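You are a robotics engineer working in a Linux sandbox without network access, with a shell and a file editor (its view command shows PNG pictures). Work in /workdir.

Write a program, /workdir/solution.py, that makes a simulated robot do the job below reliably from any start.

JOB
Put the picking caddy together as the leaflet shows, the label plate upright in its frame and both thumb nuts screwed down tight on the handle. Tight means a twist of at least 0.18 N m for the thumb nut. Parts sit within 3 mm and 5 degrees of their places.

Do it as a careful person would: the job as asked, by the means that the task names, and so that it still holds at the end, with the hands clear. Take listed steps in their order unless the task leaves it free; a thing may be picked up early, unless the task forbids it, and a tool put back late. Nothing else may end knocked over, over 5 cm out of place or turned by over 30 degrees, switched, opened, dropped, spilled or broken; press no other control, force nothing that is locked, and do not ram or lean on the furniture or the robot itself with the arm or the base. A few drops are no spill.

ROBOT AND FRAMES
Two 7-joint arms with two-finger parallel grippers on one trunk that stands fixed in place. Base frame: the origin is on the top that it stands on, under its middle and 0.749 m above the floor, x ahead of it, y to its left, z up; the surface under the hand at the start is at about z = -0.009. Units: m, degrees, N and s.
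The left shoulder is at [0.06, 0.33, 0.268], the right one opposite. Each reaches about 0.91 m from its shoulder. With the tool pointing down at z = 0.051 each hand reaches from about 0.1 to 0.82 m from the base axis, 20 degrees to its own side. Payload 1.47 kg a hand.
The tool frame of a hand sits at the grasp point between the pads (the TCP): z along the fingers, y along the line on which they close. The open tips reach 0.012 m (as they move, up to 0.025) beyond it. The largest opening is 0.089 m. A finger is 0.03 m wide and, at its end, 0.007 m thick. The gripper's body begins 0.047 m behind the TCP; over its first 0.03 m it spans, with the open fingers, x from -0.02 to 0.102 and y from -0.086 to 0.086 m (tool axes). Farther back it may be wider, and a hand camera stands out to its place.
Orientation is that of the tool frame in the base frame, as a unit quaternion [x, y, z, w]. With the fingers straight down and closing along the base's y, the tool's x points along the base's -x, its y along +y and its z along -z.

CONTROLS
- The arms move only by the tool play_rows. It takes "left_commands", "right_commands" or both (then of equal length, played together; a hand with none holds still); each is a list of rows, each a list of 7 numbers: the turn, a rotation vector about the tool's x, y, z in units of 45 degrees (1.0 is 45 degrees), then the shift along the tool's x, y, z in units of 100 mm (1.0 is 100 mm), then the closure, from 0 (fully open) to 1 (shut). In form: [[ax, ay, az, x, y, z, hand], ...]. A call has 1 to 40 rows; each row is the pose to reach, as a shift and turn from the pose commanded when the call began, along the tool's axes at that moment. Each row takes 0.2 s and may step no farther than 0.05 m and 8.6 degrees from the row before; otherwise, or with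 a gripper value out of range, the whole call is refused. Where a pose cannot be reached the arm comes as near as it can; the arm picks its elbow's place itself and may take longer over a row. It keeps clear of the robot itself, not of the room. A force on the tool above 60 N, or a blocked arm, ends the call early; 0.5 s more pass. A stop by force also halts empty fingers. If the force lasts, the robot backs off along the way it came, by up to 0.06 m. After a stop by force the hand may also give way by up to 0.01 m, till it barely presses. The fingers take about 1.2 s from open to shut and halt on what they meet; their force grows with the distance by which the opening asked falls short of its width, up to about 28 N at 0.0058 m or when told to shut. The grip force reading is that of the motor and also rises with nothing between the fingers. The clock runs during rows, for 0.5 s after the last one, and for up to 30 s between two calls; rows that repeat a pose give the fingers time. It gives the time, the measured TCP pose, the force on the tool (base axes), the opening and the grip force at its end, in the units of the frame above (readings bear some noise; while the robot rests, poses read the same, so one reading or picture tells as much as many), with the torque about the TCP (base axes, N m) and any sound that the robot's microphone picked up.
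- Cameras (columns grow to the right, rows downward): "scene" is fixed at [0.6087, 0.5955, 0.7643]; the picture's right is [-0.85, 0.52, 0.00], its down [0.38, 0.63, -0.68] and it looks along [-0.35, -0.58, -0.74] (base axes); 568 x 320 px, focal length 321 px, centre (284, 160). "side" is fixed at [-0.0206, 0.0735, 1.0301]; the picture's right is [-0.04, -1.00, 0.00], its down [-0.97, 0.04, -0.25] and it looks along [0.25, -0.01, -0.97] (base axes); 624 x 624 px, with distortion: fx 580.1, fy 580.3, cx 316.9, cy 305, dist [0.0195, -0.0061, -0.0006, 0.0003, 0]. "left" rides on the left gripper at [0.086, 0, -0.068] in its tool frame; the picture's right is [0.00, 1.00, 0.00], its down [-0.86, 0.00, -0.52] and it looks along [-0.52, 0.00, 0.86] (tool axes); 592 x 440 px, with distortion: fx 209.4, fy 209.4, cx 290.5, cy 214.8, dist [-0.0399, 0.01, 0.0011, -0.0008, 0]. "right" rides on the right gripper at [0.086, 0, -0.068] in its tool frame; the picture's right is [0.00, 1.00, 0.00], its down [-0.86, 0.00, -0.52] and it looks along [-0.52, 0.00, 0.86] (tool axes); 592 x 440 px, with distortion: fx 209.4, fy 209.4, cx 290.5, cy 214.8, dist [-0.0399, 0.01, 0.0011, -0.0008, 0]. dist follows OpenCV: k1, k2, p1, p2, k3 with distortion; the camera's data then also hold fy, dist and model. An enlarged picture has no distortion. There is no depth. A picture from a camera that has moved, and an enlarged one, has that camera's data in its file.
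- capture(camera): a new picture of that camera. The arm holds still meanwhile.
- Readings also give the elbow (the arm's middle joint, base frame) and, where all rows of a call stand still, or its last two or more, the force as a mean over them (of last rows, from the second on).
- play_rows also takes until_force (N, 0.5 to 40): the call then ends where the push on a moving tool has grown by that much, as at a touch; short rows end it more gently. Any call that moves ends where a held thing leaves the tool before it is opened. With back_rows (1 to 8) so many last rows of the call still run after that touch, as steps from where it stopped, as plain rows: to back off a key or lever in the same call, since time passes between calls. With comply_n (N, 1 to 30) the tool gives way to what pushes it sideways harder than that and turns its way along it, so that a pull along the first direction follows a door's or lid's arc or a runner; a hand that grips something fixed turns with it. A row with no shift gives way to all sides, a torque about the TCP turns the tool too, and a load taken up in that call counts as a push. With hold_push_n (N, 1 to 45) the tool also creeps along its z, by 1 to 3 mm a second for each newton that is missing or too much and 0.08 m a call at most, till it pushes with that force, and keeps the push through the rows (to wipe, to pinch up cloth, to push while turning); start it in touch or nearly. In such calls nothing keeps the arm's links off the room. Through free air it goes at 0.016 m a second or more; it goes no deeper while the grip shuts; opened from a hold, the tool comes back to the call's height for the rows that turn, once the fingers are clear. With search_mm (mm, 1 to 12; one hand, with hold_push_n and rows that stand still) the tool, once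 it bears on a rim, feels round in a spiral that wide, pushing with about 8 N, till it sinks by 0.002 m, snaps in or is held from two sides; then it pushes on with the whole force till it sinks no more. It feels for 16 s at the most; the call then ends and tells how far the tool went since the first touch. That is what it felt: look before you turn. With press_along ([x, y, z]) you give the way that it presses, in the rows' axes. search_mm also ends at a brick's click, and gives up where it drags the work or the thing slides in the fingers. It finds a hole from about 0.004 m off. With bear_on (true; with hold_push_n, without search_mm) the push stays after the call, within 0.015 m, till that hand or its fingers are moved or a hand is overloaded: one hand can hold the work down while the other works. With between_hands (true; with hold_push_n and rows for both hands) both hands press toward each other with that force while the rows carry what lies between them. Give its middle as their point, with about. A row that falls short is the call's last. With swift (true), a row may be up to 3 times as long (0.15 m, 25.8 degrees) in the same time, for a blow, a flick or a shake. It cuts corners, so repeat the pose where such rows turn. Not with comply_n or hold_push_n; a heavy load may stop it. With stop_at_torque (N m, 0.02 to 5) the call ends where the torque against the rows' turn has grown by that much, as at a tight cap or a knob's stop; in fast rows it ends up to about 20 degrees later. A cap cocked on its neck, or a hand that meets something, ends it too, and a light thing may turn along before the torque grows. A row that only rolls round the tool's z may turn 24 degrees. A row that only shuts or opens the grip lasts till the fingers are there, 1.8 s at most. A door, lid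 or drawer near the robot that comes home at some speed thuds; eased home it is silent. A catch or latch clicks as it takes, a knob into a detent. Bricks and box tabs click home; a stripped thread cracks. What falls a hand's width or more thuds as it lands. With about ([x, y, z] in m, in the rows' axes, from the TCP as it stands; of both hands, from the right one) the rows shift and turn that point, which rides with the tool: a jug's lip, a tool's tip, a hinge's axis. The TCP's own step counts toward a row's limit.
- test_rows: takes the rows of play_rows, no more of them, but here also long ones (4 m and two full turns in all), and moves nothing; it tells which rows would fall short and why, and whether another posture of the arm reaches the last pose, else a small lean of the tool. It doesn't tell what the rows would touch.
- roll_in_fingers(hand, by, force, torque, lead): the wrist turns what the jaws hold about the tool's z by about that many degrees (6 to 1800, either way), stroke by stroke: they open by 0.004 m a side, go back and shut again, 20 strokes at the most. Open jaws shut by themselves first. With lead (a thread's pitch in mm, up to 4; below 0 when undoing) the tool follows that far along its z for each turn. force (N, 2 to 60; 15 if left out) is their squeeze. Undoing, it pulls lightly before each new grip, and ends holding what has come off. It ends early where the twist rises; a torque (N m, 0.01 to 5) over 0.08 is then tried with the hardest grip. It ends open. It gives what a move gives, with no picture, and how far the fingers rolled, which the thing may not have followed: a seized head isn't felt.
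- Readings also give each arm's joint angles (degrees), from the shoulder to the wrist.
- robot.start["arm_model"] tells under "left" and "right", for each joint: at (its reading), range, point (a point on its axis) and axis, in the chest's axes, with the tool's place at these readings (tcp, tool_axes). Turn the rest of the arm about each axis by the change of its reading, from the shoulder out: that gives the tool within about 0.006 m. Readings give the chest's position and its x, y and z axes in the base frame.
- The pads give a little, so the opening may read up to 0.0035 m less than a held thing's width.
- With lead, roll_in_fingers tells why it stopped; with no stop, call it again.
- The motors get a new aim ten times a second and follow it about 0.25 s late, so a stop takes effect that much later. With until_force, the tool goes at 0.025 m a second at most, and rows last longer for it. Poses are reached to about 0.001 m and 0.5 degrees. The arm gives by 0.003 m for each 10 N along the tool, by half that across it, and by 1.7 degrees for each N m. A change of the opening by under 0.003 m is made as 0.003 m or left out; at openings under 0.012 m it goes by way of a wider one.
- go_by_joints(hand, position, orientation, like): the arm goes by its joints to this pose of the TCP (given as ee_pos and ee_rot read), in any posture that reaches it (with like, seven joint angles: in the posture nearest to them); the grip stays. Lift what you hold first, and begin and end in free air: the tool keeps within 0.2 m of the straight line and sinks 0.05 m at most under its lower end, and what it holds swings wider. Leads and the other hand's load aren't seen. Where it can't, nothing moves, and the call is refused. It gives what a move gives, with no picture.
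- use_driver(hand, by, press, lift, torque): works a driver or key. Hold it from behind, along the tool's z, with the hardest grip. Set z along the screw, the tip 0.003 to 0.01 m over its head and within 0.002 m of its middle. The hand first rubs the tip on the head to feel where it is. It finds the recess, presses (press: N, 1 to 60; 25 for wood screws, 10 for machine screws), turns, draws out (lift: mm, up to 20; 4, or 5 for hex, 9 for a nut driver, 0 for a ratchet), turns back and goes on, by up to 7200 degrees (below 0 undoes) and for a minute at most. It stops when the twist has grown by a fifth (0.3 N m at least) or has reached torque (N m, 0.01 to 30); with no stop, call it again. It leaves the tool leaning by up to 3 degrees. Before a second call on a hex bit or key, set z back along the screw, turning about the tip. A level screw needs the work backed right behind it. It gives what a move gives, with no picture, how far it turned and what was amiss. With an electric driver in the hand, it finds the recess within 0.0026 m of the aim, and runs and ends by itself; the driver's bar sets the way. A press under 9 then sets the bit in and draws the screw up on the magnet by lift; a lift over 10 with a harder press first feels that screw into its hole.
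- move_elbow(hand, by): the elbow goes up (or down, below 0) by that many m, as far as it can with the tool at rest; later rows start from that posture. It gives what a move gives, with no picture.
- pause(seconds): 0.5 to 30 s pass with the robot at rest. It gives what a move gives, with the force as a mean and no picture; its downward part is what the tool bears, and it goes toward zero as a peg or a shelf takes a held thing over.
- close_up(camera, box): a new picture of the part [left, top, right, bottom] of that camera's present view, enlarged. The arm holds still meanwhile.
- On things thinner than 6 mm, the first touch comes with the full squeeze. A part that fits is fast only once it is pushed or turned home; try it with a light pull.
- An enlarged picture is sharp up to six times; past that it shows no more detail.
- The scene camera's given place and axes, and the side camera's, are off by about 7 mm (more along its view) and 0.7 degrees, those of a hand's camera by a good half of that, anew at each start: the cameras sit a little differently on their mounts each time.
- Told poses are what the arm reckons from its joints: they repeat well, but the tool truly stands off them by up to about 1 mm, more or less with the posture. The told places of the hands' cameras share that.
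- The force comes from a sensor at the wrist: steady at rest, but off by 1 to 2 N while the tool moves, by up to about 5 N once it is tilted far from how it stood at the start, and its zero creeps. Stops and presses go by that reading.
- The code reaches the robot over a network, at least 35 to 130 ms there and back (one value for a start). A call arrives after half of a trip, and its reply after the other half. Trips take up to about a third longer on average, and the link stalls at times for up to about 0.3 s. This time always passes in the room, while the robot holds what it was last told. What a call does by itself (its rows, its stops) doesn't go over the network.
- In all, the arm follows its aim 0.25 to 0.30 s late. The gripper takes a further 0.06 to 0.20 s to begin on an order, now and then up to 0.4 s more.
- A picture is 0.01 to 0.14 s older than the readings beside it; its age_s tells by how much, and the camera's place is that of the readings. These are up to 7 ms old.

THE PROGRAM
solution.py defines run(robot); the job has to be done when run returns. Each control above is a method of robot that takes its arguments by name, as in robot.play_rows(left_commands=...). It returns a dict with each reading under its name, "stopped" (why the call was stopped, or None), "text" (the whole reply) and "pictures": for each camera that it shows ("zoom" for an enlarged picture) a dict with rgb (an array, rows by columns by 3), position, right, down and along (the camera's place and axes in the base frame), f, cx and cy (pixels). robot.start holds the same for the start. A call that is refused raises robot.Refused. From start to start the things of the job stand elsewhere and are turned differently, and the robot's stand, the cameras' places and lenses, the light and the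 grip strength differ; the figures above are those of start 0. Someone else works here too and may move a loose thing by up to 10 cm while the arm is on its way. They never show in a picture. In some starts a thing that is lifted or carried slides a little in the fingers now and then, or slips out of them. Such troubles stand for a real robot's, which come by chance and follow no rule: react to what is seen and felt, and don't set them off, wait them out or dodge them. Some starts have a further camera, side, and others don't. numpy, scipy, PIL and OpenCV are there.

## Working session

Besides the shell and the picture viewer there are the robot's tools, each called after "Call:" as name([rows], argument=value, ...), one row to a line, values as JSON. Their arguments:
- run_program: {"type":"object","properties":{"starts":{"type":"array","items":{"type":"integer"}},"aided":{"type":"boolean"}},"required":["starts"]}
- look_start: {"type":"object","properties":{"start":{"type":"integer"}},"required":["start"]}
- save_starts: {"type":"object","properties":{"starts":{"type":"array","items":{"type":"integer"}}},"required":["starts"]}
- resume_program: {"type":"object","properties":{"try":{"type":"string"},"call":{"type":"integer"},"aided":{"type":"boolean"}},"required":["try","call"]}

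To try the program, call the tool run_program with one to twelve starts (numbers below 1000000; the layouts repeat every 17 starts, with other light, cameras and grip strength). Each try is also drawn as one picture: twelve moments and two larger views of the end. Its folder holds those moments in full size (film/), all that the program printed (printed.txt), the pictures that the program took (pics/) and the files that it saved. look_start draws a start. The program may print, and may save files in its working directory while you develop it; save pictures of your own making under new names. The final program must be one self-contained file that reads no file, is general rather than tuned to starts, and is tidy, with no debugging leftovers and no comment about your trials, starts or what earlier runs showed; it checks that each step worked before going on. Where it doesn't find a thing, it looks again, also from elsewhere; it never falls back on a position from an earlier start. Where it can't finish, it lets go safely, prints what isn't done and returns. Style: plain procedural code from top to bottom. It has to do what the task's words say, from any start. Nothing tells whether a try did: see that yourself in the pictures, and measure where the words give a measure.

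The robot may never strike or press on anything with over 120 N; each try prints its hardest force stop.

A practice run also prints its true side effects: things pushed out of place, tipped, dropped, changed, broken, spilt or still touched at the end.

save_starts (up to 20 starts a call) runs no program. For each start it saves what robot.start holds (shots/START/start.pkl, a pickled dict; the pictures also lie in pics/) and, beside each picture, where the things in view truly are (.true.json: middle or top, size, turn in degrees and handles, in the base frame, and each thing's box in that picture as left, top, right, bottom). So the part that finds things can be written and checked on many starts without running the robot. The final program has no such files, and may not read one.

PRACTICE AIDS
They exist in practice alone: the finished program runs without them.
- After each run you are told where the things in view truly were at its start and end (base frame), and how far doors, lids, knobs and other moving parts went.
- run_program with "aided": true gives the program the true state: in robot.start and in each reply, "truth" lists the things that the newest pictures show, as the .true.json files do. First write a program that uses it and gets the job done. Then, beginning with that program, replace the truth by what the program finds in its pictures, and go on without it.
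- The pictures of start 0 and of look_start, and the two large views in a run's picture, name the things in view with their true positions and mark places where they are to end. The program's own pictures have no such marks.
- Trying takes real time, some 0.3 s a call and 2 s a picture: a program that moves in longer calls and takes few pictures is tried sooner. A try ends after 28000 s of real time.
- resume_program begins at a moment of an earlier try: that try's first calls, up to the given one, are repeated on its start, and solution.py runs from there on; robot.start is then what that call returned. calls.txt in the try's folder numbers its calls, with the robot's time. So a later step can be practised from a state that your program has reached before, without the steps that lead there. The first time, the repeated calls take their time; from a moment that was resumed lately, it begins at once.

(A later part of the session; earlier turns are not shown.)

View /workdir/v2.png

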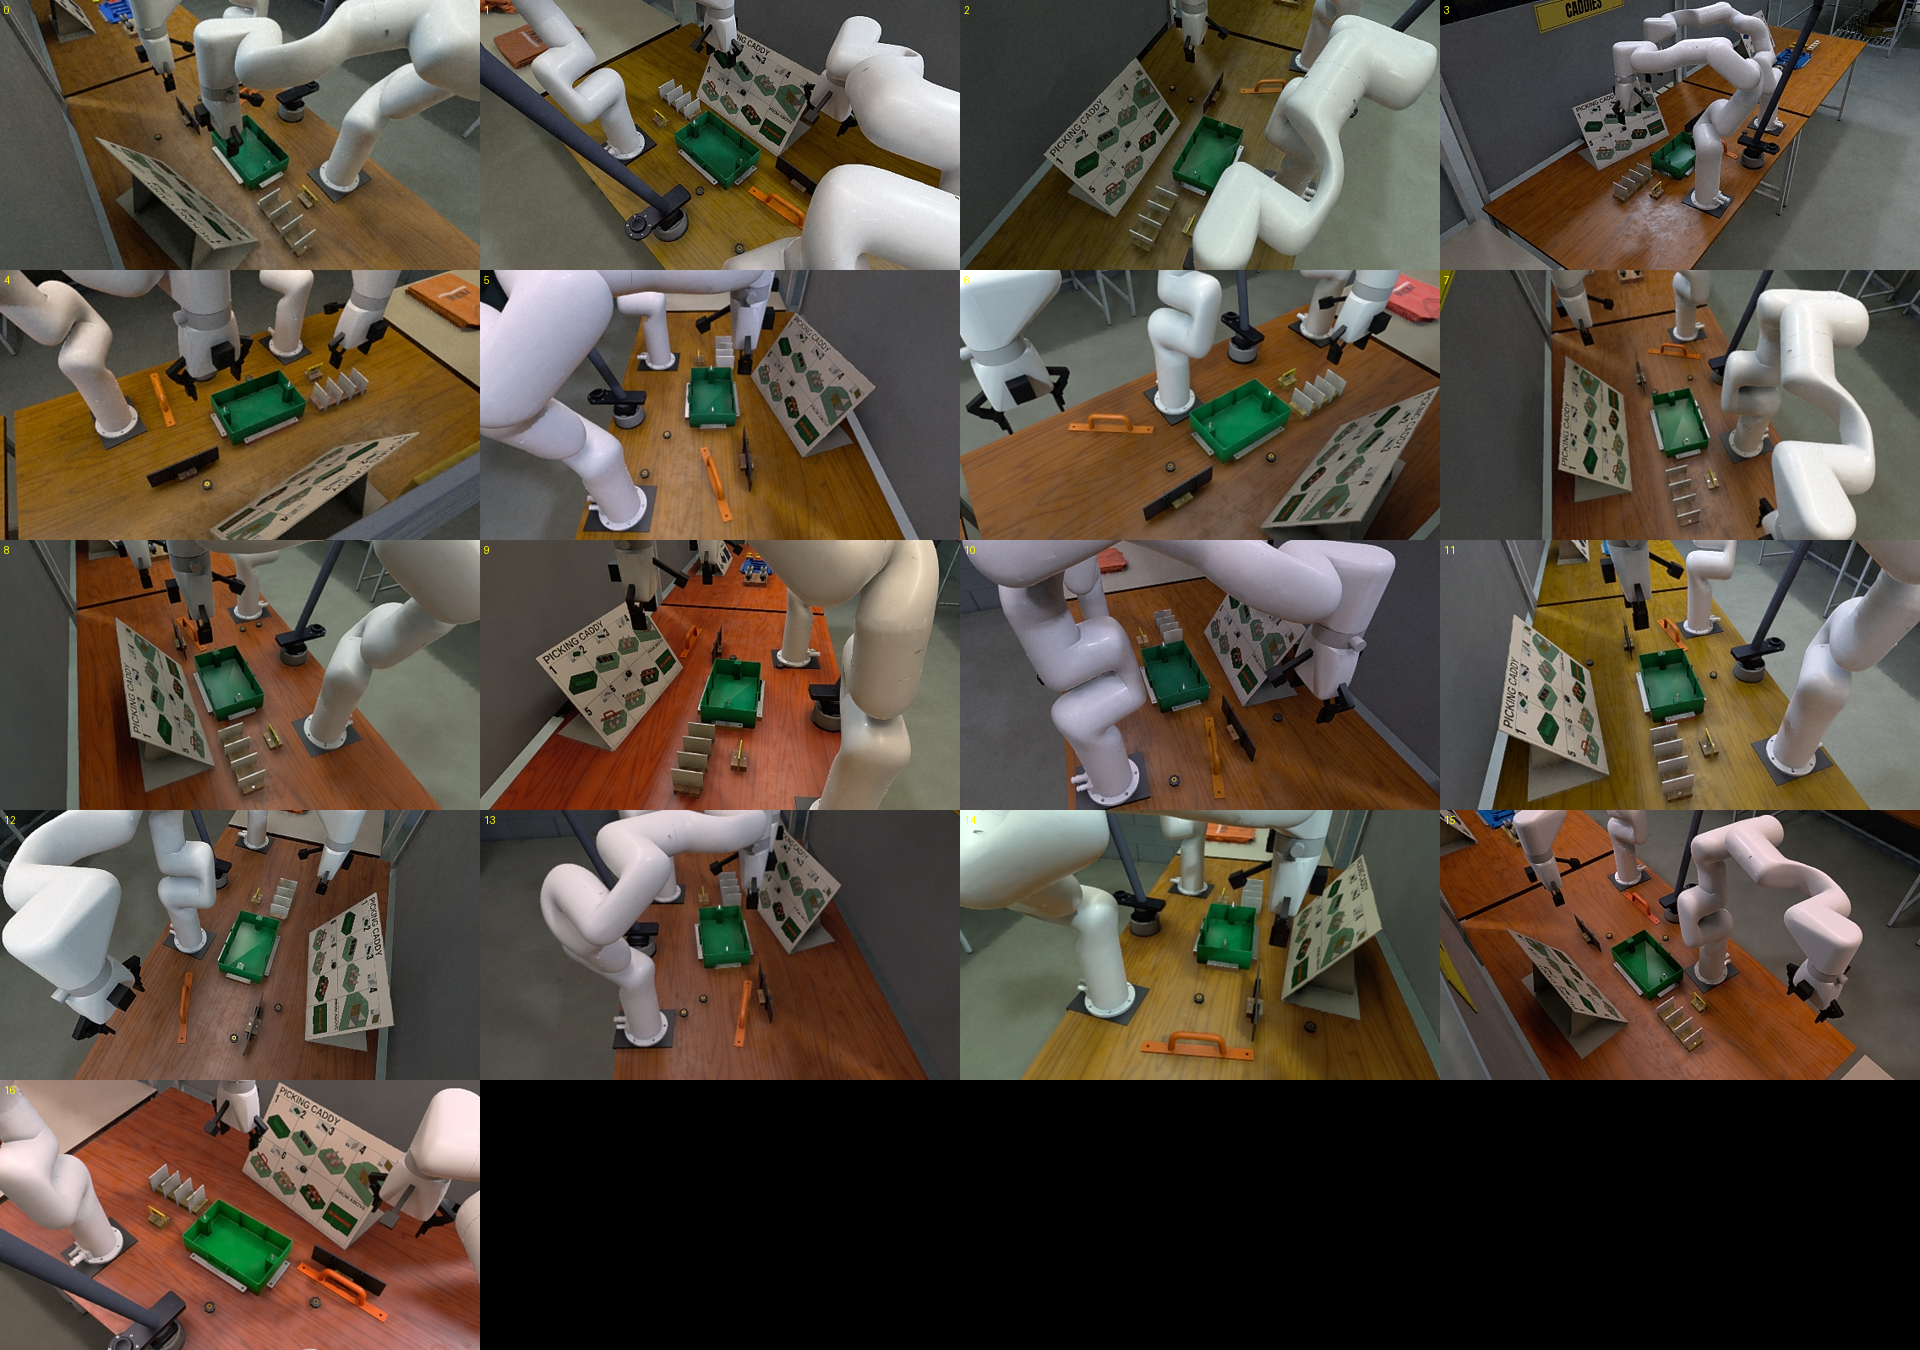

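```bash
cd /workdir && wc -l src/*.py && cat build.sh && cat src/10_base.py src/20_shapes.py
```

```text
   68 src/10_base.py
  190 src/20_shapes.py
  200 src/25_vision.py
   87 src/27_find.py
  112 src/28_fallen.py
  113 src/30_motion.py
  374 src/40_plan.py
  182 src/50_look.py
  272 src/90_run.py
 1598 total
cd /workdir; cat src/*.py > prog.py; cat prog.py $1 rec.py > solution.py; grep -v '# DEBUG' prog.py | cat -s | python3 -c "
import sys,re
s=sys.stdin.read(); s=re.sub(r'\n\n(?=def |class |# ----)','\n\n\n',s); s=re.sub(r'(?m)^(# ----.*(?:\n#.*)*)\n\n\n',r'\1\n\n',s); s=re.sub(r'(?m)^(    .*[^,\n])\n\n(?=[A-Z]+ = )',r'\1\n\n\n',s); sys.stdout.write(s)" > final.py
printf '\ndef note(*a): pass\n' >> prog.py; python3 -m py_compile solution.py final.py; python3 names.py solution.py; python3 names.py final.py
"""Put the picking caddy together: partition, dividers, label, handle, thumb nuts."""
from itertools import islice, product
from types import SimpleNamespace

import cv2
import numpy as np
from scipy.optimize import least_squares
from scipy.spatial.transform import Rotation

MM = 0.001
HANDS = ("left", "right")
OTHER = {"left": "right", "right": "left"}
SIDE = {"left": 1, "right": -1}
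SHOULDER = {"left": np.array([0.06, 0.33]), "right": np.array([0.06, -0.33])}
WIDEST = 0.0888


class Setback(Exception):
    """A step did not come out as it should."""


def altered(record, **changes):
    return SimpleNamespace(**{**vars(record), **changes})


# ---------------------------------------------------------------- poses (4 x 4 matrices)

def shift(x=0.0, y=0.0, z=0.0):
    pose = np.eye(4)
    pose[:3, 3] = x, y, z
    return pose


def turn(x=0.0, y=0.0, z=0.0):
    """The pose for a rotation vector in degrees."""
    pose = np.eye(4)
    pose[:3, :3] = Rotation.from_rotvec([x, y, z], degrees=True).as_matrix()
    return pose


def twist(pose):
    """The rotation vector of a pose, in degrees."""
    return Rotation.from_matrix(pose[:3, :3]).as_rotvec(degrees=True)


def inv(pose):
    return np.linalg.inv(pose)


def placed(pose, points):
    return np.asarray(points) @ pose[:3, :3].T + pose[:3, 3]


def heading(pose):
    return np.degrees(np.arctan2(pose[1, 0], pose[0, 0]))


def apart(a, b):
    """Distance and angle between two poses."""
    return np.linalg.norm(a[:3, 3] - b[:3, 3]), np.linalg.norm(twist(inv(a) @ b))


def unit(vectors):
    return vectors / (np.linalg.norm(vectors, axis=-1, keepdims=True) + 1e-12)


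DOWN = turn(y=180)
MOUNT = shift(0.087, 0, -0.068) @ turn(y=-31) @ turn(z=90)


# ---------------------------------------------------------------- shapes (entered in mm)
# An edge sample is a row of: point, direction, the normals of its two faces, and a radius
# (for the outline of a round bar about that line). A box is a pose and three half sizes.

X, Y, Z = np.eye(3)


def line(a, b, face=Z, other_face=None, gap=4.0, radius=0.0):
    a, b = np.array(a, float), np.array(b, float)
    count = max(3, round(np.linalg.norm(b - a) / gap))
    faces = np.r_[face, face if other_face is None else other_face]
    return np.array([np.r_[(a + (b - a) * k / (count + 1)) * MM, unit(b - a), faces, radius * MM]
                     for k in range(1, count + 1)])


def ring(x, y, z, radius, count=16, lobes=0.0, face=Z):
    """A level circle on a face. With lobes it is a knob's rim, which also shows from the side."""
    angle = np.arange(count) * 2 * np.pi / count + np.array([[0], [1e-3]])
    reach = radius + lobes * np.cos(8 * angle)
    here, ahead = np.stack([x + reach * np.cos(angle), y + reach * np.sin(angle), z + 0 * angle], -1)
    along, faces = unit(ahead - here), np.tile(face, (count, 1))
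    return np.c_[here * MM, along, faces, unit(faces + 1.5 * lobes * np.cross(along, Z)), np.zeros(count)]


def bar(a, b, radius, gap=6.0):
    return np.vstack([line(a, b, Z, -Z, gap, side * radius) for side in (-1, 1)])


def slab(corners, thickness, face, gap=4.0):
    """The edges of a flat piece, whose corners run anticlockwise round the normal of its face."""
    corners, half, edges = np.array(corners, float), face * thickness / 2, []
    rims = unit(np.cross(corners - np.roll(corners, 1, 0), face))
    for k, (a, b) in enumerate(zip(np.roll(corners, 1, 0), corners)):
        edges += [line(a + half, b + half, face, rims[k], gap), line(a - half, b - half, -face, rims[k], gap),
                  line(a - half, a + half, rims[k - 1], rims[k], gap)]
    return np.vstack(edges)


def box(x0, x1, y0, y1, z0, z1):
    low, high = np.array([x0, y0, z0]) * MM, np.array([x1, y1, z1]) * MM
    return shift(*(low + high) / 2), np.abs(high - low) / 2


def moved(pose, boxes):
    return [(pose @ centre, half) for centre, half in boxes]


def tub_edges():
    edges = []
    for s in (-1, 1):
        edges += [line((s * 79.9, -118, 69.1), (s * 79.9, 118, 69.1), -s * X, gap=8),
                  line((s * 77.1, -118, 69.2), (s * 77.1, 118, 69.2), s * X, gap=8),
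                  line((-73, s * 124.9, 69.1), (73, s * 124.9, 69.1), -s * Y, gap=8),
                  line((-12, s * 99.3, 71.5), (12, s * 99.3, 71.5)), ring(0, s * 110, 89.8, 2.0, 12)]
        for e in (-1, 1):
            edges += [line((e * 11.8, s * 99, 71.5), (e * 11.8, s * 120, 71.5)),
                      line((e * 14, s * 122.2, 69.2), (e * 73, s * 122.2, 69.2), s * Y, gap=8)]
    return np.vstack(edges)


def handle_edges():
    corners = [(-123.8, -12.85, 3), (123.8, -12.85, 3), (123.8, 12.85, 3), (-123.8, 12.85, 3)]
    edges = [slab(corners, 6, Z, 10), bar((-36, 0, 56), (36, 0, 56), 8)]
    for s in (-1, 1):
        edges += [ring(s * 110, 0, 6, 3.75), bar((s * 57, 0, 8), (s * 53.5, 0, 40), 7.5)]
    return np.vstack(edges)


def nut_edges():
    return np.vstack([ring(0, 0, 14.5, 13.5, 48, 1), ring(0, 0, 15.7, 5.8, 28), ring(0, 0, 15.7, 3.2, 20),
                      ring(0, 0, 4, 13.5, 48, 1, -Z), ring(0, 0, 0, 7.7, 20, 0, -Z), ring(0, 0, 0, 4.3, 20, 0, -Z),
                      bar((0, 0, 4), (0, 0, 14), 14, 0.7), bar((0, 0, 0), (0, 0, 4), 7.7, 0.7)])


def leaflet_edges():
    corners = [(-210, -96, 3), (210, -96, 3), (210, 43, 264), (-210, 43, 264)]
    return np.vstack([line(corners[k - 1], corners[k], Z, -Z, 15) for k in range(4)])


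def tip_reach(opening):
    """How far the finger tips stand beyond the TCP, in m."""
    return np.sqrt(0.055 ** 2 - (opening / 2 - 0.010) ** 2) - 0.030


def hand_boxes(opening):
    """The fingers and the body of a hand, and last its camera and the stalk of that."""
    y, tip, boxes = opening / 2 / MM, tip_reach(opening) / MM, []
    for s in (-1, 1):
        boxes += [box(-15, 15, s * y, s * (y + 6.5), tip - 45, tip),
                  box(-10, 10, s * y, s * (y + 13), tip - 45, tip - 12),
                  box(-14, 14, s * y, s * (y + 18), tip - 62, tip - 38),
                  box(-14, 14, s * (y + 5), s * (y + 31), tip - 75, tip - 48),
                  box(-14, 14, s * (y + 20), s * (52 + 0.78 * y), tip - 88, tip - 58)]
    return boxes + [box(-22, 26, -52, 52, -80, -43), box(-57, 38, -52, 52, -175, -79),
                    box(-50, 50, -50, 50, -290, -175), box(72, 110, -14, 14, -97, -61), box(35, 85, -6, 6, -125, -88)]


def hold(anchor, width, gap, bite, cost=0.0):
    """A place for the fingers, which close along the anchor's y and reach the bite beyond it along its z."""
    return SimpleNamespace(anchor=anchor, width=width * MM, opening=(width + gap) * MM, bite=bite * MM, cost=cost)


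def nut_holds():
    """From the top, best between the lobes; from below and the side; and aslant, so as to set it down a quarter turn on."""
    slants = [(0.3, 5.4, 38), (2.9, 2.8, 52), (8, 9.2, 90), (2.9, 13.2, 128), (0.3, 10.6, 142)]
    return ([hold(shift(z=16 * MM) @ turn(z=22.5 * k) @ DOWN, 27, 8, 12, 0 if k % 2 else 3) for k in range(8)]
            + [hold(turn(z=22.5 + 45 * k), 27, 8, 13, 6) for k in range(4)]
            + [hold(turn(z=22.5 + 45 * k) @ shift(x * MM, 0, z * MM) @ turn(y=slant) @ shift(z=-10 * MM), 27, 8, 10, 6)
               for k, (x, z, slant) in product(range(8), slants)])


def handle_holds():
    """By the faces or the edges of the square bar, and by the slanted legs."""
    return ([hold(shift(z=56 * MM) @ turn(x=roll) @ DOWN @ shift(z=-8 * MM), 22 if roll else 16, 20, 22, abs(roll) / 6)
             for roll in (0, -35, 35)]
            + [hold(shift(s * 55 * MM, 0, 27 * MM) @ turn(y=-7 * s) @ turn(x=e * 90) @ turn(z=90) @ shift(z=-8 * MM), 16, 16, 16, 1)
               for s, e in product((-1, 1), (-1, 1))])


def make_shape(foot=0.0, period=180, blanks=(), **rest):
    """A thing looks the same after a turn by its period. It has its colour at the spots and another at the blanks.

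    Level is the height at which it is sought, and foot that of its stand. Entry is the height over its
    seat at which it meets its guides, and slack the height under which it counts as entered."""
    return SimpleNamespace(foot=foot, period=period, blanks=blanks, **rest)


def plate_shape(length, thickness, height, colour, bite, entry, rib=0, barcode=False):
    x, y, middle, holds = length / 2, thickness / 2, shift(z=height / 2 * MM), []
    corners = [(3 - x, 0, 0), (x - 3, 0, 0), (x, 0, 3), (x, 0, height), (-x, 0, height), (-x, 0, 3)]
    marks = [line((e * 21.3, s * y, 8), (e * 21.3, s * y, 25), s * Y, gap=2) for s, e in product((-1, 1), (-1, 1)) if barcode]
    spots = ([(k * x, 0, height - drop) for k in np.linspace(-0.84, 0.84, 7) for drop in (2, 5)]
             + [(s * (x - 4), 0, k * height) for s in (-1, 1) for k in (0.1, 0.4, 0.65)])
    for angle, side in product((0, 90, 180, 270), (0, -1, 1)):
        span, depth = (height, length) if angle % 180 else (length, height)
        spot = middle @ turn(y=angle) @ shift(side * min(span / 2 - 19, 42) * MM)
        width = thickness + 2 * rib * (side != 0 and span == length)
        holds.append(hold(spot @ shift(z=depth / 2 * MM) @ DOWN, width, 15, 14 if angle else bite, 3 * abs(side)))
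        if depth < 78:
            face = spot @ turn(x=90 if angle < 180 else -90)
            holds += [hold(face, depth, 12, y + rib + 0.7, 2 + abs(side)), hold(face, depth, 12, 12, abs(side))]
    return make_shape(
        edges=np.vstack([slab(corners, thickness, -Y), *marks]), holds=holds, entry=entry * MM, slack=16 * MM,
        boxes=[box(-x, x, -y, y, 0, height)] + [box(s * 38, s * 46, -y - rib, y + rib, 0, height) for s in (-1, 1) if rib],
        level=height * MM, foot=5 * MM, colour=colour, spots=np.array(spots) * MM,
        blanks=line((-20, 0, 19), (20, 0, 19), Y, -Y) if barcode else [])


SHAPES = {
    "tub": make_shape(
        edges=tub_edges(), level=70 * MM, colour="green",
        boxes=[box(-80, 80, -125, 125, 0, 2), box(-80, -77, -125, 125, 0, 69), box(77, 80, -125, 125, 0, 69),
               box(-80, 80, -125, -122, 0, 69), box(-80, 80, 122, 125, 0, 69), box(-87, -80, -35, 35, 30, 64),
               box(-12, 12, -122, -99, 0, 71), box(-12, 12, 99, 122, 0, 71), box(-3, 3, -113, -107, 71, 90),
               box(-3, 3, 107, 113, 71, 90), box(-97, -81, -90, 90, 0, 18), box(81, 97, -90, 90, 0, 18),
               box(-45, 45, -142, -126, 0, 18), box(-45, 45, 126, 142, 0, 18)]
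        + [box(s * 73, s * 77, e * 38, e * 46, 0, 66) for s, e in product((-1, 1), (-1, 1))],
        spots=np.array(list(product([-77, 77], range(-110, 111, 44), [62]))
                       + list(product(range(-66, 67, 44), [-122, 122], [62]))) * MM),
    "leaflet": make_shape(
        edges=leaflet_edges(), level=3 * MM, period=360, colour="light",
        boxes=moved(shift(0, -0.096, 0) @ turn(x=62), [box(-210, 210, 0, 300, -4, 3)])
        + [box(-150, 150, -20, 96, 0, 140)],
        spots=np.array([(x, -96 + 139 * k, 3 + 261 * k) for x in range(-200, 201, 80) for k in (0.07, 0.5, 0.97)]) * MM),
    "partition": plate_shape(196, 4, 67, "dark", 24, 67, rib=5),
    "divider": plate_shape(74, 3, 64, "light", 22, 67),
    "label": plate_shape(61, 3, 50, "yellow", 12, 35, barcode=True),
    "handle": make_shape(
        edges=handle_edges(), level=6 * MM, colour="orange", entry=18 * MM, slack=5 * MM, holds=handle_holds(),
        boxes=[box(-124, 124, -13, 13, 0, 6), box(-56, 56, -8, 8, 48, 64), box(-64, -48, -8, 8, 4, 50),
               box(48, 64, -8, 8, 4, 50)],
        spots=np.array(list(product((-119, -98, -80, 80, 98, 119), (-6, 6), [6])) + [(-25, 0, 56), (25, 0, 56)]) * MM),
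    "nut": make_shape(
        edges=nut_edges(), level=15 * MM, period=45, colour="dark", entry=12 * MM, slack=9 * MM,
        holds=nut_holds(), boxes=[box(-13, 13, -13, 13, 0, 14)], blanks=ring(0, 0, 16, 4.5, 8),
        spots=np.vstack([ring(0, 0, 13.5, 10, 8), ring(0, 0, 5, 10, 8)])[:, :3]),
}

# The camera pole, and the arms' round columns with their flanges.
STAND = [box(-45, 45, -45, 45, 0, 70), box(-90, 77, -27, 27, 70, 108), box(-20, 20, -20, 20, 120, 900)] + [
    (shift(*SHOULDER[hand]) @ turn(z=yaw), np.array([radius, 0.4 * radius, height]))
    for hand, yaw, (radius, height) in product(HANDS, (0, 45, 90, 135), [(0.046, 0.3), (0.057, 0.008)])]

# Where the parts belong, in the tub's frame, in the leaflet's order.
SEATS = ([("partition", shift(z=4 * MM) @ turn(z=90))]
         + [("divider", shift(x * MM, y * MM, 4 * MM)) for y, x in product((-42, 42), (39.7, -39.7))]
         + [("label", shift(-82.8 * MM, 0, 34 * MM) @ turn(z=90)), ("handle", shift(z=72 * MM) @ turn(z=90))]
         + [("nut", shift(0, y * MM, 78 * MM)) for y in (-110, 110)])
```

```bash
cd /workdir && cat src/50_look.py
```

```text
# ---------------------------------------------------------------- looking

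def snapshot(job, hand, part=None):
    if part is None:
        picture = job.robot.capture(camera=hand)["pictures"][hand]
    else:
        picture = job.robot.close_up(camera=hand, box=part)["pictures"]["zoom"]
    view = make_view(picture, tool(job, hand), job.reading[hand + "_width"], job.correction[hand]); view.call = note("view"); return view  # DEBUG
    return make_view(picture, tool(job, hand), job.reading[hand + "_width"], job.correction[hand])


def close_views(job, hand, points, width=200):
    """Enlarged pictures, each of so many pixels of the hand camera's view, that cover the points."""
    lens, pose, views = job.lens[hand], tool(job, hand), []
    points = placed(lens.tool @ inv(pose), points)
    pixels = project(lens, points[in_sight(lens, points)])
    size, full = np.array([width, width * 3 // 4]), np.array(lens.rgb.shape[1::-1])
    while len(pixels) > 3 and len(views) < 4:
        covered = pixels[max(np.all(np.abs(pixels[:, None] - np.vstack([pixels, pixels.mean(0)])) < 0.45 * size, -1).T, key=sum)]
        corner = np.clip((covered.min(0) + covered.max(0) - size) / 2, 0, full - size).astype(int)
        views.append(snapshot(job, hand, np.r_[corner, corner + size].tolist()))
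        pixels = pixels[np.any((pixels < corner) | (pixels > corner + size), 1)]
    return views


def camera_over(x, y, z, yaw, pitch):
    """The tool pose that brings a hand camera to a place."""
    return shift(x, y, z) @ turn(z=yaw) @ DOWN @ turn(y=pitch) @ shift(*-MOUNT[:3, 3])


def survey(job, hand, height):
    """Pictures of a hand's side of the table from high up, with the camera turned many ways."""
    take_turn(job, hand, WIDEST)
    views = []
    for x, y, yaw, pitch in [(0.25, 0.62, 200, 10), (0.33, 0.50, 110, 15), (0.38, 0.42, 50, 15),
                             (0.42, 0.36, 180, 20), (0.40, 0.28, 290, 20), (0.32, 0.16, 270, 25),
                             (0.27, 0.12, 200, 0), (0.30, 0.07, 120, 20), (0.33, 0.05, 20, 15)]:
        path = way_to(job, hand, camera_over(x, y * SIDE[hand], height, yaw * SIDE[hand], pitch))
        if path:
            follow(job, hand, path)
            views.append(snapshot(job, hand))
    return views


def find_things(job, views):
    """List the things of the job. Those that the views don't show are marked as lost."""
    job.things, middle = [], np.zeros(2)
    for kind, count, low, high in [("tub", 1, (0.12, -0.5), (0.5, 0.5)), ("leaflet", 1, (0.1, -0.5), (0.5, 0.5)),
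                                   ("divider", 4, (-0.1, 0.13), (0.2, 0.48)), ("label", 1, (-0.18, 0.14), (0.1, 0.4)),
                                   ("partition", 1, (-0.05, -0.42), (0.25, -0.15)),
                                   ("handle", 1, (-0.35, -0.58), (0.42, 0.3)), ("nut", 2, (-0.35, -0.58), (0.42, 0.3))]:
        poses = find(SHAPES[kind], views, middle + low, middle + high, job.table, obstacles(job), count)
        for k in range(count):
            pose = poses[k] if k < len(poses) else shift(*middle + np.add(low, high) / 2)
            job.things.append(SimpleNamespace(kind=kind, shape=SHAPES[kind], pose=pose, rested=pose, lost=k >= len(poses),
                                              hand=None, seated=False, tight=False, measured=True, tried=[], missed=[]))
            print("found", kind, pose[:3, 3].round(4), round(heading(pose), 1), "LOST" * (k >= len(poses)))  # DEBUG
        middle = job.things[0].pose[:2, 3]
    job.tub = job.things[0]
    if job.tub.pose[0, 0] < 0:
        job.tub.pose = job.tub.pose @ turn(z=180)


def take_stock(job):
    """Calibrate both hand cameras, and find the things, the table's height and the plates' stands."""
    views = []
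    for hand in HANDS:
        own = survey(job, hand, 0.40)
        job.correction[hand] = calibrate(own)
        for view in own:
            view.pose = view.pose @ job.correction[hand]
        job.lens[hand] = own[0]
        views += own
    find_things(job, views)
    if any(thing.lost for thing in job.things):
        find_things(job, views + survey(job, "right", 0.37) + survey(job, "left", 0.37))
    if job.tub.lost:
        raise Setback("the tub is not to be seen")
    found = [thing for thing in job.things if not thing.lost]
    job.table = np.median([thing.pose[2, 3] - thing.shape.foot for thing in found]) - 0.3 * MM
    job.fixtures += moved(shift(z=job.table), [box(-999, 999, -999, 999, -99, -2)])
    print("table", round(job.table, 4), np.round([(t.pose[2, 3] - t.shape.foot - job.table) * 1e3 for t in found], 1))  # DEBUG
    for thing in found:
        thing.pose[2, 3] = job.table + thing.shape.foot
        if thing.shape.foot:
            length, width = {"partition": (25, 20), "divider": (30, 24), "label": (19, 19)}[thing.kind]
            job.fixtures += moved(thing.pose, [box(-length, length, s * 3, s * width, -5, 15) for s in (-1, 1)])


def best_fit(job, thing, views, freedom, pivot=np.eye(4), tries=8):
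    """Fit a thing from several starts within its freedom. Tells whether the views bear it out, and if so keeps its pose."""
    boxes = obstacles(job, thing) + (hand_now(job, thing.hand)[:-2] if thing.hand else [])
    guesses = [np.zeros(6), *np.random.default_rng(0).uniform(-freedom, freedom, (tries - 1, 6))]
    fits = [fit(thing.shape.edges, thing.pose, views, freedom, boxes, pivot=pivot, guess=guess) for guess in guesses]
    shares = [colour_share(thing.shape, pose, views, boxes) if views else 0 for pose, _ in fits]
    (pose, support), share = max(zip(fits, shares), key=lambda result: result[0][1] * (1 + result[1]))
    print("  refit", thing.kind, "held" if thing.hand else "", len(views), ((inv(thing.pose @ pivot) @ pose @ pivot)[:3, 3] * 1e3).round(1), twist(inv(thing.pose @ pivot) @ pose @ pivot).round(1), round(support, 2), round(share, 2))  # DEBUG
    note("refit", thing.kind, thing.hand, [view.call for view in views], thing.pose, pose, job.tub.pose, boxes, freedom, pivot)  # DEBUG
    if support > 0.25 and support * share > 0.15:
        thing.pose = pose
    return thing.pose is pose


def look_at(job, hand, *things):
    return [view for thing in things for view in close_views(job, hand, placed(thing.pose, thing.shape.edges[:, :3]))]


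def look_twice(job, hand, *things):
    """Close pictures from where a hand is and, for the depth, from a step to its side."""
    views, here, body = look_at(job, hand, *things), job.aim[hand], hand_boxes(job.opening[hand])
    room = surroundings(job, hand)
    for y, z in product((0.05, -0.05, 0.025, -0.025), (-0.015, -0.04)):
        there = here @ shift(0, y, z)
        if gap_along([here, there], body, room, 3 * MM) > 2 * MM and in_reach(job, hand, [there]):
            follow(job, hand, [there], 0.02)
            views += look_at(job, hand, *things)
            follow(job, hand, [here], 0.02)
            break
    return views


def viewpoints(hand, eye, point, room):
    """Tool poses, well clear of the room, from which a hand's camera sees a point from a place. The easiest come first."""
    options, body = [], hand_boxes(WIDEST)
    for yaw, pitch in product(range(0, 360, 30), (-20, 0, 20, 40)):
        pose = camera_over(*eye, yaw, pitch)
        x, y, z = placed(inv(pose @ MOUNT), point)
        cost = strain(hand, pose) + (x / z / 0.5) ** 2 + ((y / z + 0.3) / 0.3) ** 2 + abs(pitch) / 40
        if cost < 8 and gap_along([pose, raised(pose, 0.1)], body, room, 16 * MM) > 15 * MM:
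            options.append((cost, pose))
    return [pose for _, pose in sorted(options, key=lambda option: option[0])[:4]]


def look_round(job, point, spread, height):
    """Pictures of what lies round a point, from above and from three or four sides."""
    points = point + spread * np.array(list(product((-1, 0, 1), (-1, 0, 1), [0])))
    eyes = [point + height * np.r_[(0.35 if angle % 90 else 0.65) * turn(z=angle)[:2, 0], 1]
            for angle in (45, 135, 225, 315, 0, 90, 270, 180)]
    poses = {hand: [viewpoints(hand, eye, point, obstacles(job)) for eye in eyes] for hand in HANDS}
    views, visited = [], set()
    for hand in sorted(HANDS, key=lambda hand: 3 * (hand in job.parked) - sum(map(len, poses[hand][:4]))):
        take_turn(job, hand, WIDEST)
        for k in sorted(set(range(len(eyes))) - visited):
            path = len(visited) < 4 and next(filter(None, (way_to(job, hand, pose) for pose in poses[hand][k])), None)
            if path:
                follow(job, hand, path)
                views += close_views(job, hand, points, int(np.clip(750 * spread / height, 150, 400)))
                visited.add(k)
        if len(visited) >= 3:
            break
    return views


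def search(job, thing):
    """Find a thing that has fallen or was moved: first near its last place, then farther round. Tells whether it did."""
    shape, boxes, found = thing.shape, obstacles(job, thing), []
    centre = middle(shape)
    taken = [other.pose for other in job.things if other.kind == thing.kind and not other.lost]
    last = np.r_[(thing.pose @ centre)[:2, 3], job.table]
    tiles = [np.array([x, y, job.table]) for x, y in product((0.1, 0.36, 0.62), np.arange(-0.75, 0.8, 0.25))]
    for point in [last] + sorted(tiles, key=lambda tile: np.linalg.norm(tile - last))[:12]:
        views = look_round(job, point, 0.17, 0.32)
        guesses = [thing.rested] + find_fallen(shape, views, point, 0.18, boxes, taken) if views else []
        likely = ranked(shape, guesses, views, boxes, taken)
        note("search", thing.kind, [view.call for view in views], point, job.table, boxes, job.tub.pose, taken, likely)  # DEBUG
        print("  search", point.round(2), len(views), [round(m, 2) for m, _ in likely[:3]])  # DEBUG
        for pose in [pose for merit, pose in likely[:1] if merit > 0.33]:
            views = look_round(job, (pose @ centre)[:3, 3], 0.8 * shape.edges[:, 0].max(), 0.26) or views
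            flips = [pose @ centre @ turn(y=angle) @ inv(centre) for angle in (0, 90, 180, 270)]
            flips = ranked(shape, flips, views, boxes, taken)
            found += sorted(flips, key=lambda flip: -flip[0] * (1 + chamfer_support(shape, flip[1], views, boxes)))[:1]
            note("verify", thing.kind, [view.call for view in views], boxes, flips)  # DEBUG
            print("  verify", (pose @ centre)[:3, 3].round(3), len(views), [round(m, 2) for m, _ in flips[:2]])  # DEBUG
        if any(merit > 0.45 for merit, _ in found):
            break
    merit, pose = max(found, key=lambda entry: entry[0], default=(0, None))
    if merit > 0.3:
        thing.pose, thing.lost, thing.measured = pose, False, True
        print("  located", "(%.2f,%.2f,%.2f)t%.0f/%.2f" % (*(pose @ centre)[:3, 3], np.degrees(np.arccos(pose[2, 2])), merit))  # DEBUG
    return not thing.lost
```

```bash
cd /workdir && cat src/30_motion.py
```

```text
# ---------------------------------------------------------------- moving the arms

def tool(job, hand):
    """The measured pose of a hand."""
    pose = shift(*job.reading[hand + "_ee_pos"])
    pose[:3, :3] = Rotation.from_quat(job.reading[hand + "_ee_rot"]).as_matrix()
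    return pose


def as_rows(job, hand, poses):
    """Rows for a path, with turns that run on past half a circle."""
    rows, angles = [], np.zeros(3)
    for pose in poses:
        step = inv(job.aim[hand]) @ pose
        angles = min(twist(step), twist(step) - 360 * unit(twist(step)), key=lambda way: np.linalg.norm(way - angles))
        rows.append(np.r_[angles / 45, step[:3, 3] * 10, 1 - job.opening[hand] / WIDEST].tolist())
    return {hand + "_commands": rows}


def subdivide(start, path, stride):
    """Cut a path into rows that the robot takes."""
    poses = []
    for end in path:
        distance, angle = apart(start, end)
        count = int(max(distance / stride, angle / 7.5)) + 1
        for part in np.arange(1, count + 1) / count:
            poses.append(shift(*(end - start)[:3, 3] * part) @ start @ turn(*twist(inv(start) @ end) * part))
        start = end
    return poses


def take_reading(job, reading):
    """Keep a reading, and track the thing that is held."""
    job.reading, thing = reading, job.held
    if thing:
        thing.pose = tool(job, thing.hand) @ inv(thing.grasp.pose)
        if reading[thing.hand + "_width"] < max(0.3 * thing.grasp.width, thing.grasp.width - 8 * MM):
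            job.held, thing.hand, thing.lost = None, None, True
            raise Setback("it slipped out of the fingers")


def play(job, hand, poses, **options):
    """Play poses as rows and keep track of the commanded pose. Gives the reason for a stop, or None."""
    for first in range(0, len(poses), 38):
        rows = poses[first:first + 38]
        reading = job.reading = job.robot.play_rows(**as_rows(job, hand, rows), **options)
        error = inv(rows[-1]) @ tool(job, hand)
        distance, angle = apart(error, np.eye(4))
        if reading["stopped"] and "as much as was asked" not in reading["stopped"] and "it sank" not in reading["stopped"] or not reading["stopped"] and (distance > 3 * MM or angle > 1): print("   play", (reading["stopped"] or "")[:190], round(distance * 1e3, 1), round(angle, 1), reading[hand + "_force"], reading[hand + "_width"], [l for l in reading["text"].split("\n") if "sound" in l or "heard" in l])  # DEBUG
        near = not reading["stopped"] and distance < 2 * MM and apart(job.aim[hand], rows[-1])[0] < 0.1
        job.aim[hand] = (rows[-1] @ shift(*error[:3, 3] * (0.4 if near else 1))
                         @ turn(*twist(error) * (0.3 if angle < 1 else 1)))
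        take_reading(job, reading)
        if reading["stopped"] or distance > 15 * MM or angle > 4:
            return reading["stopped"] or "the arm fell short"
    return None


def follow(job, hand, path, stride=0.035, **options):
    """Go along a path that should be free."""
    job.trail[hand] += [job.aim[hand]] + path[:-1]
    stop = play(job, hand, subdivide(job.aim[hand], path, stride) + [path[-1]], **options)
    if stop:
        raise Setback(stop)


def grip(job, hand, opening):
    job.opening[hand] = opening
    play(job, hand, [job.aim[hand]] * 4)


def raise_elbow(job, hand):
    """Bring the elbow back up where it has swung to the side, so that the arm stays over the things."""
    wrist = placed(job.aim[hand], [0, 0, -0.25])[:2] - SHOULDER[hand]
    elbow = job.reading[hand + "_elbow"][:2] - SHOULDER[hand]
    if abs(unit(wrist) @ [elbow[1], -elbow[0]]) > 0.08:
        reading = job.reading = job.robot.move_elbow(hand=hand, by=0.3)
        job.aim[hand] = tool(job, hand)
        take_reading(job, reading)


def to_polar(hand, pose):
    """Radius and bearing from the shoulder, height, spin against the bearing, and lean."""
    x, y = pose[:2, 3] - SHOULDER[hand]
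    axis = np.cross([0, 0, -1], pose[:3, 2])
    lean = unit(axis) * np.degrees(np.arctan2(np.linalg.norm(axis), -pose[2, 2]))
    bearing = np.degrees(np.arctan2(y, x))
    spin = (heading(turn(*-lean) @ pose @ DOWN) - bearing) % 360
    return np.array([np.hypot(x, y), bearing, pose[2, 3], spin, lean[0], lean[1]])


def from_polar(hand, polar):
    radius, bearing, height, spin, *lean = polar
    x, y = SHOULDER[hand] + radius * turn(z=bearing)[:2, 0]
    return shift(x, y, height) @ turn(*lean) @ turn(z=spin + bearing) @ DOWN


def arc(hand, start, end, via=()):
    """A path round the shoulder, by way of some points, on which the wrist stays within its range."""
    stops = np.linspace(to_polar(hand, start), to_polar(hand, end), len(via) + 2)
    for stop, point in zip(stops[1:], via):
        stop[:2] = to_polar(hand, shift(*point) @ DOWN)[:2]
    path = []
    for a, step in zip(stops, np.diff(stops, axis=0)):
        count = int(max(abs(step[1]) / 20, abs(step[1] + step[3]) / 50, np.hypot(*step[4:]) / 30)) + 1
        path += [from_polar(hand, a + step * k / count) for k in range(1, count + 1)]
    return path


def parked(hand):
    return from_polar(hand, [0.38, 70 * SIDE[hand], 0.32, 180, 0, 0])
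```

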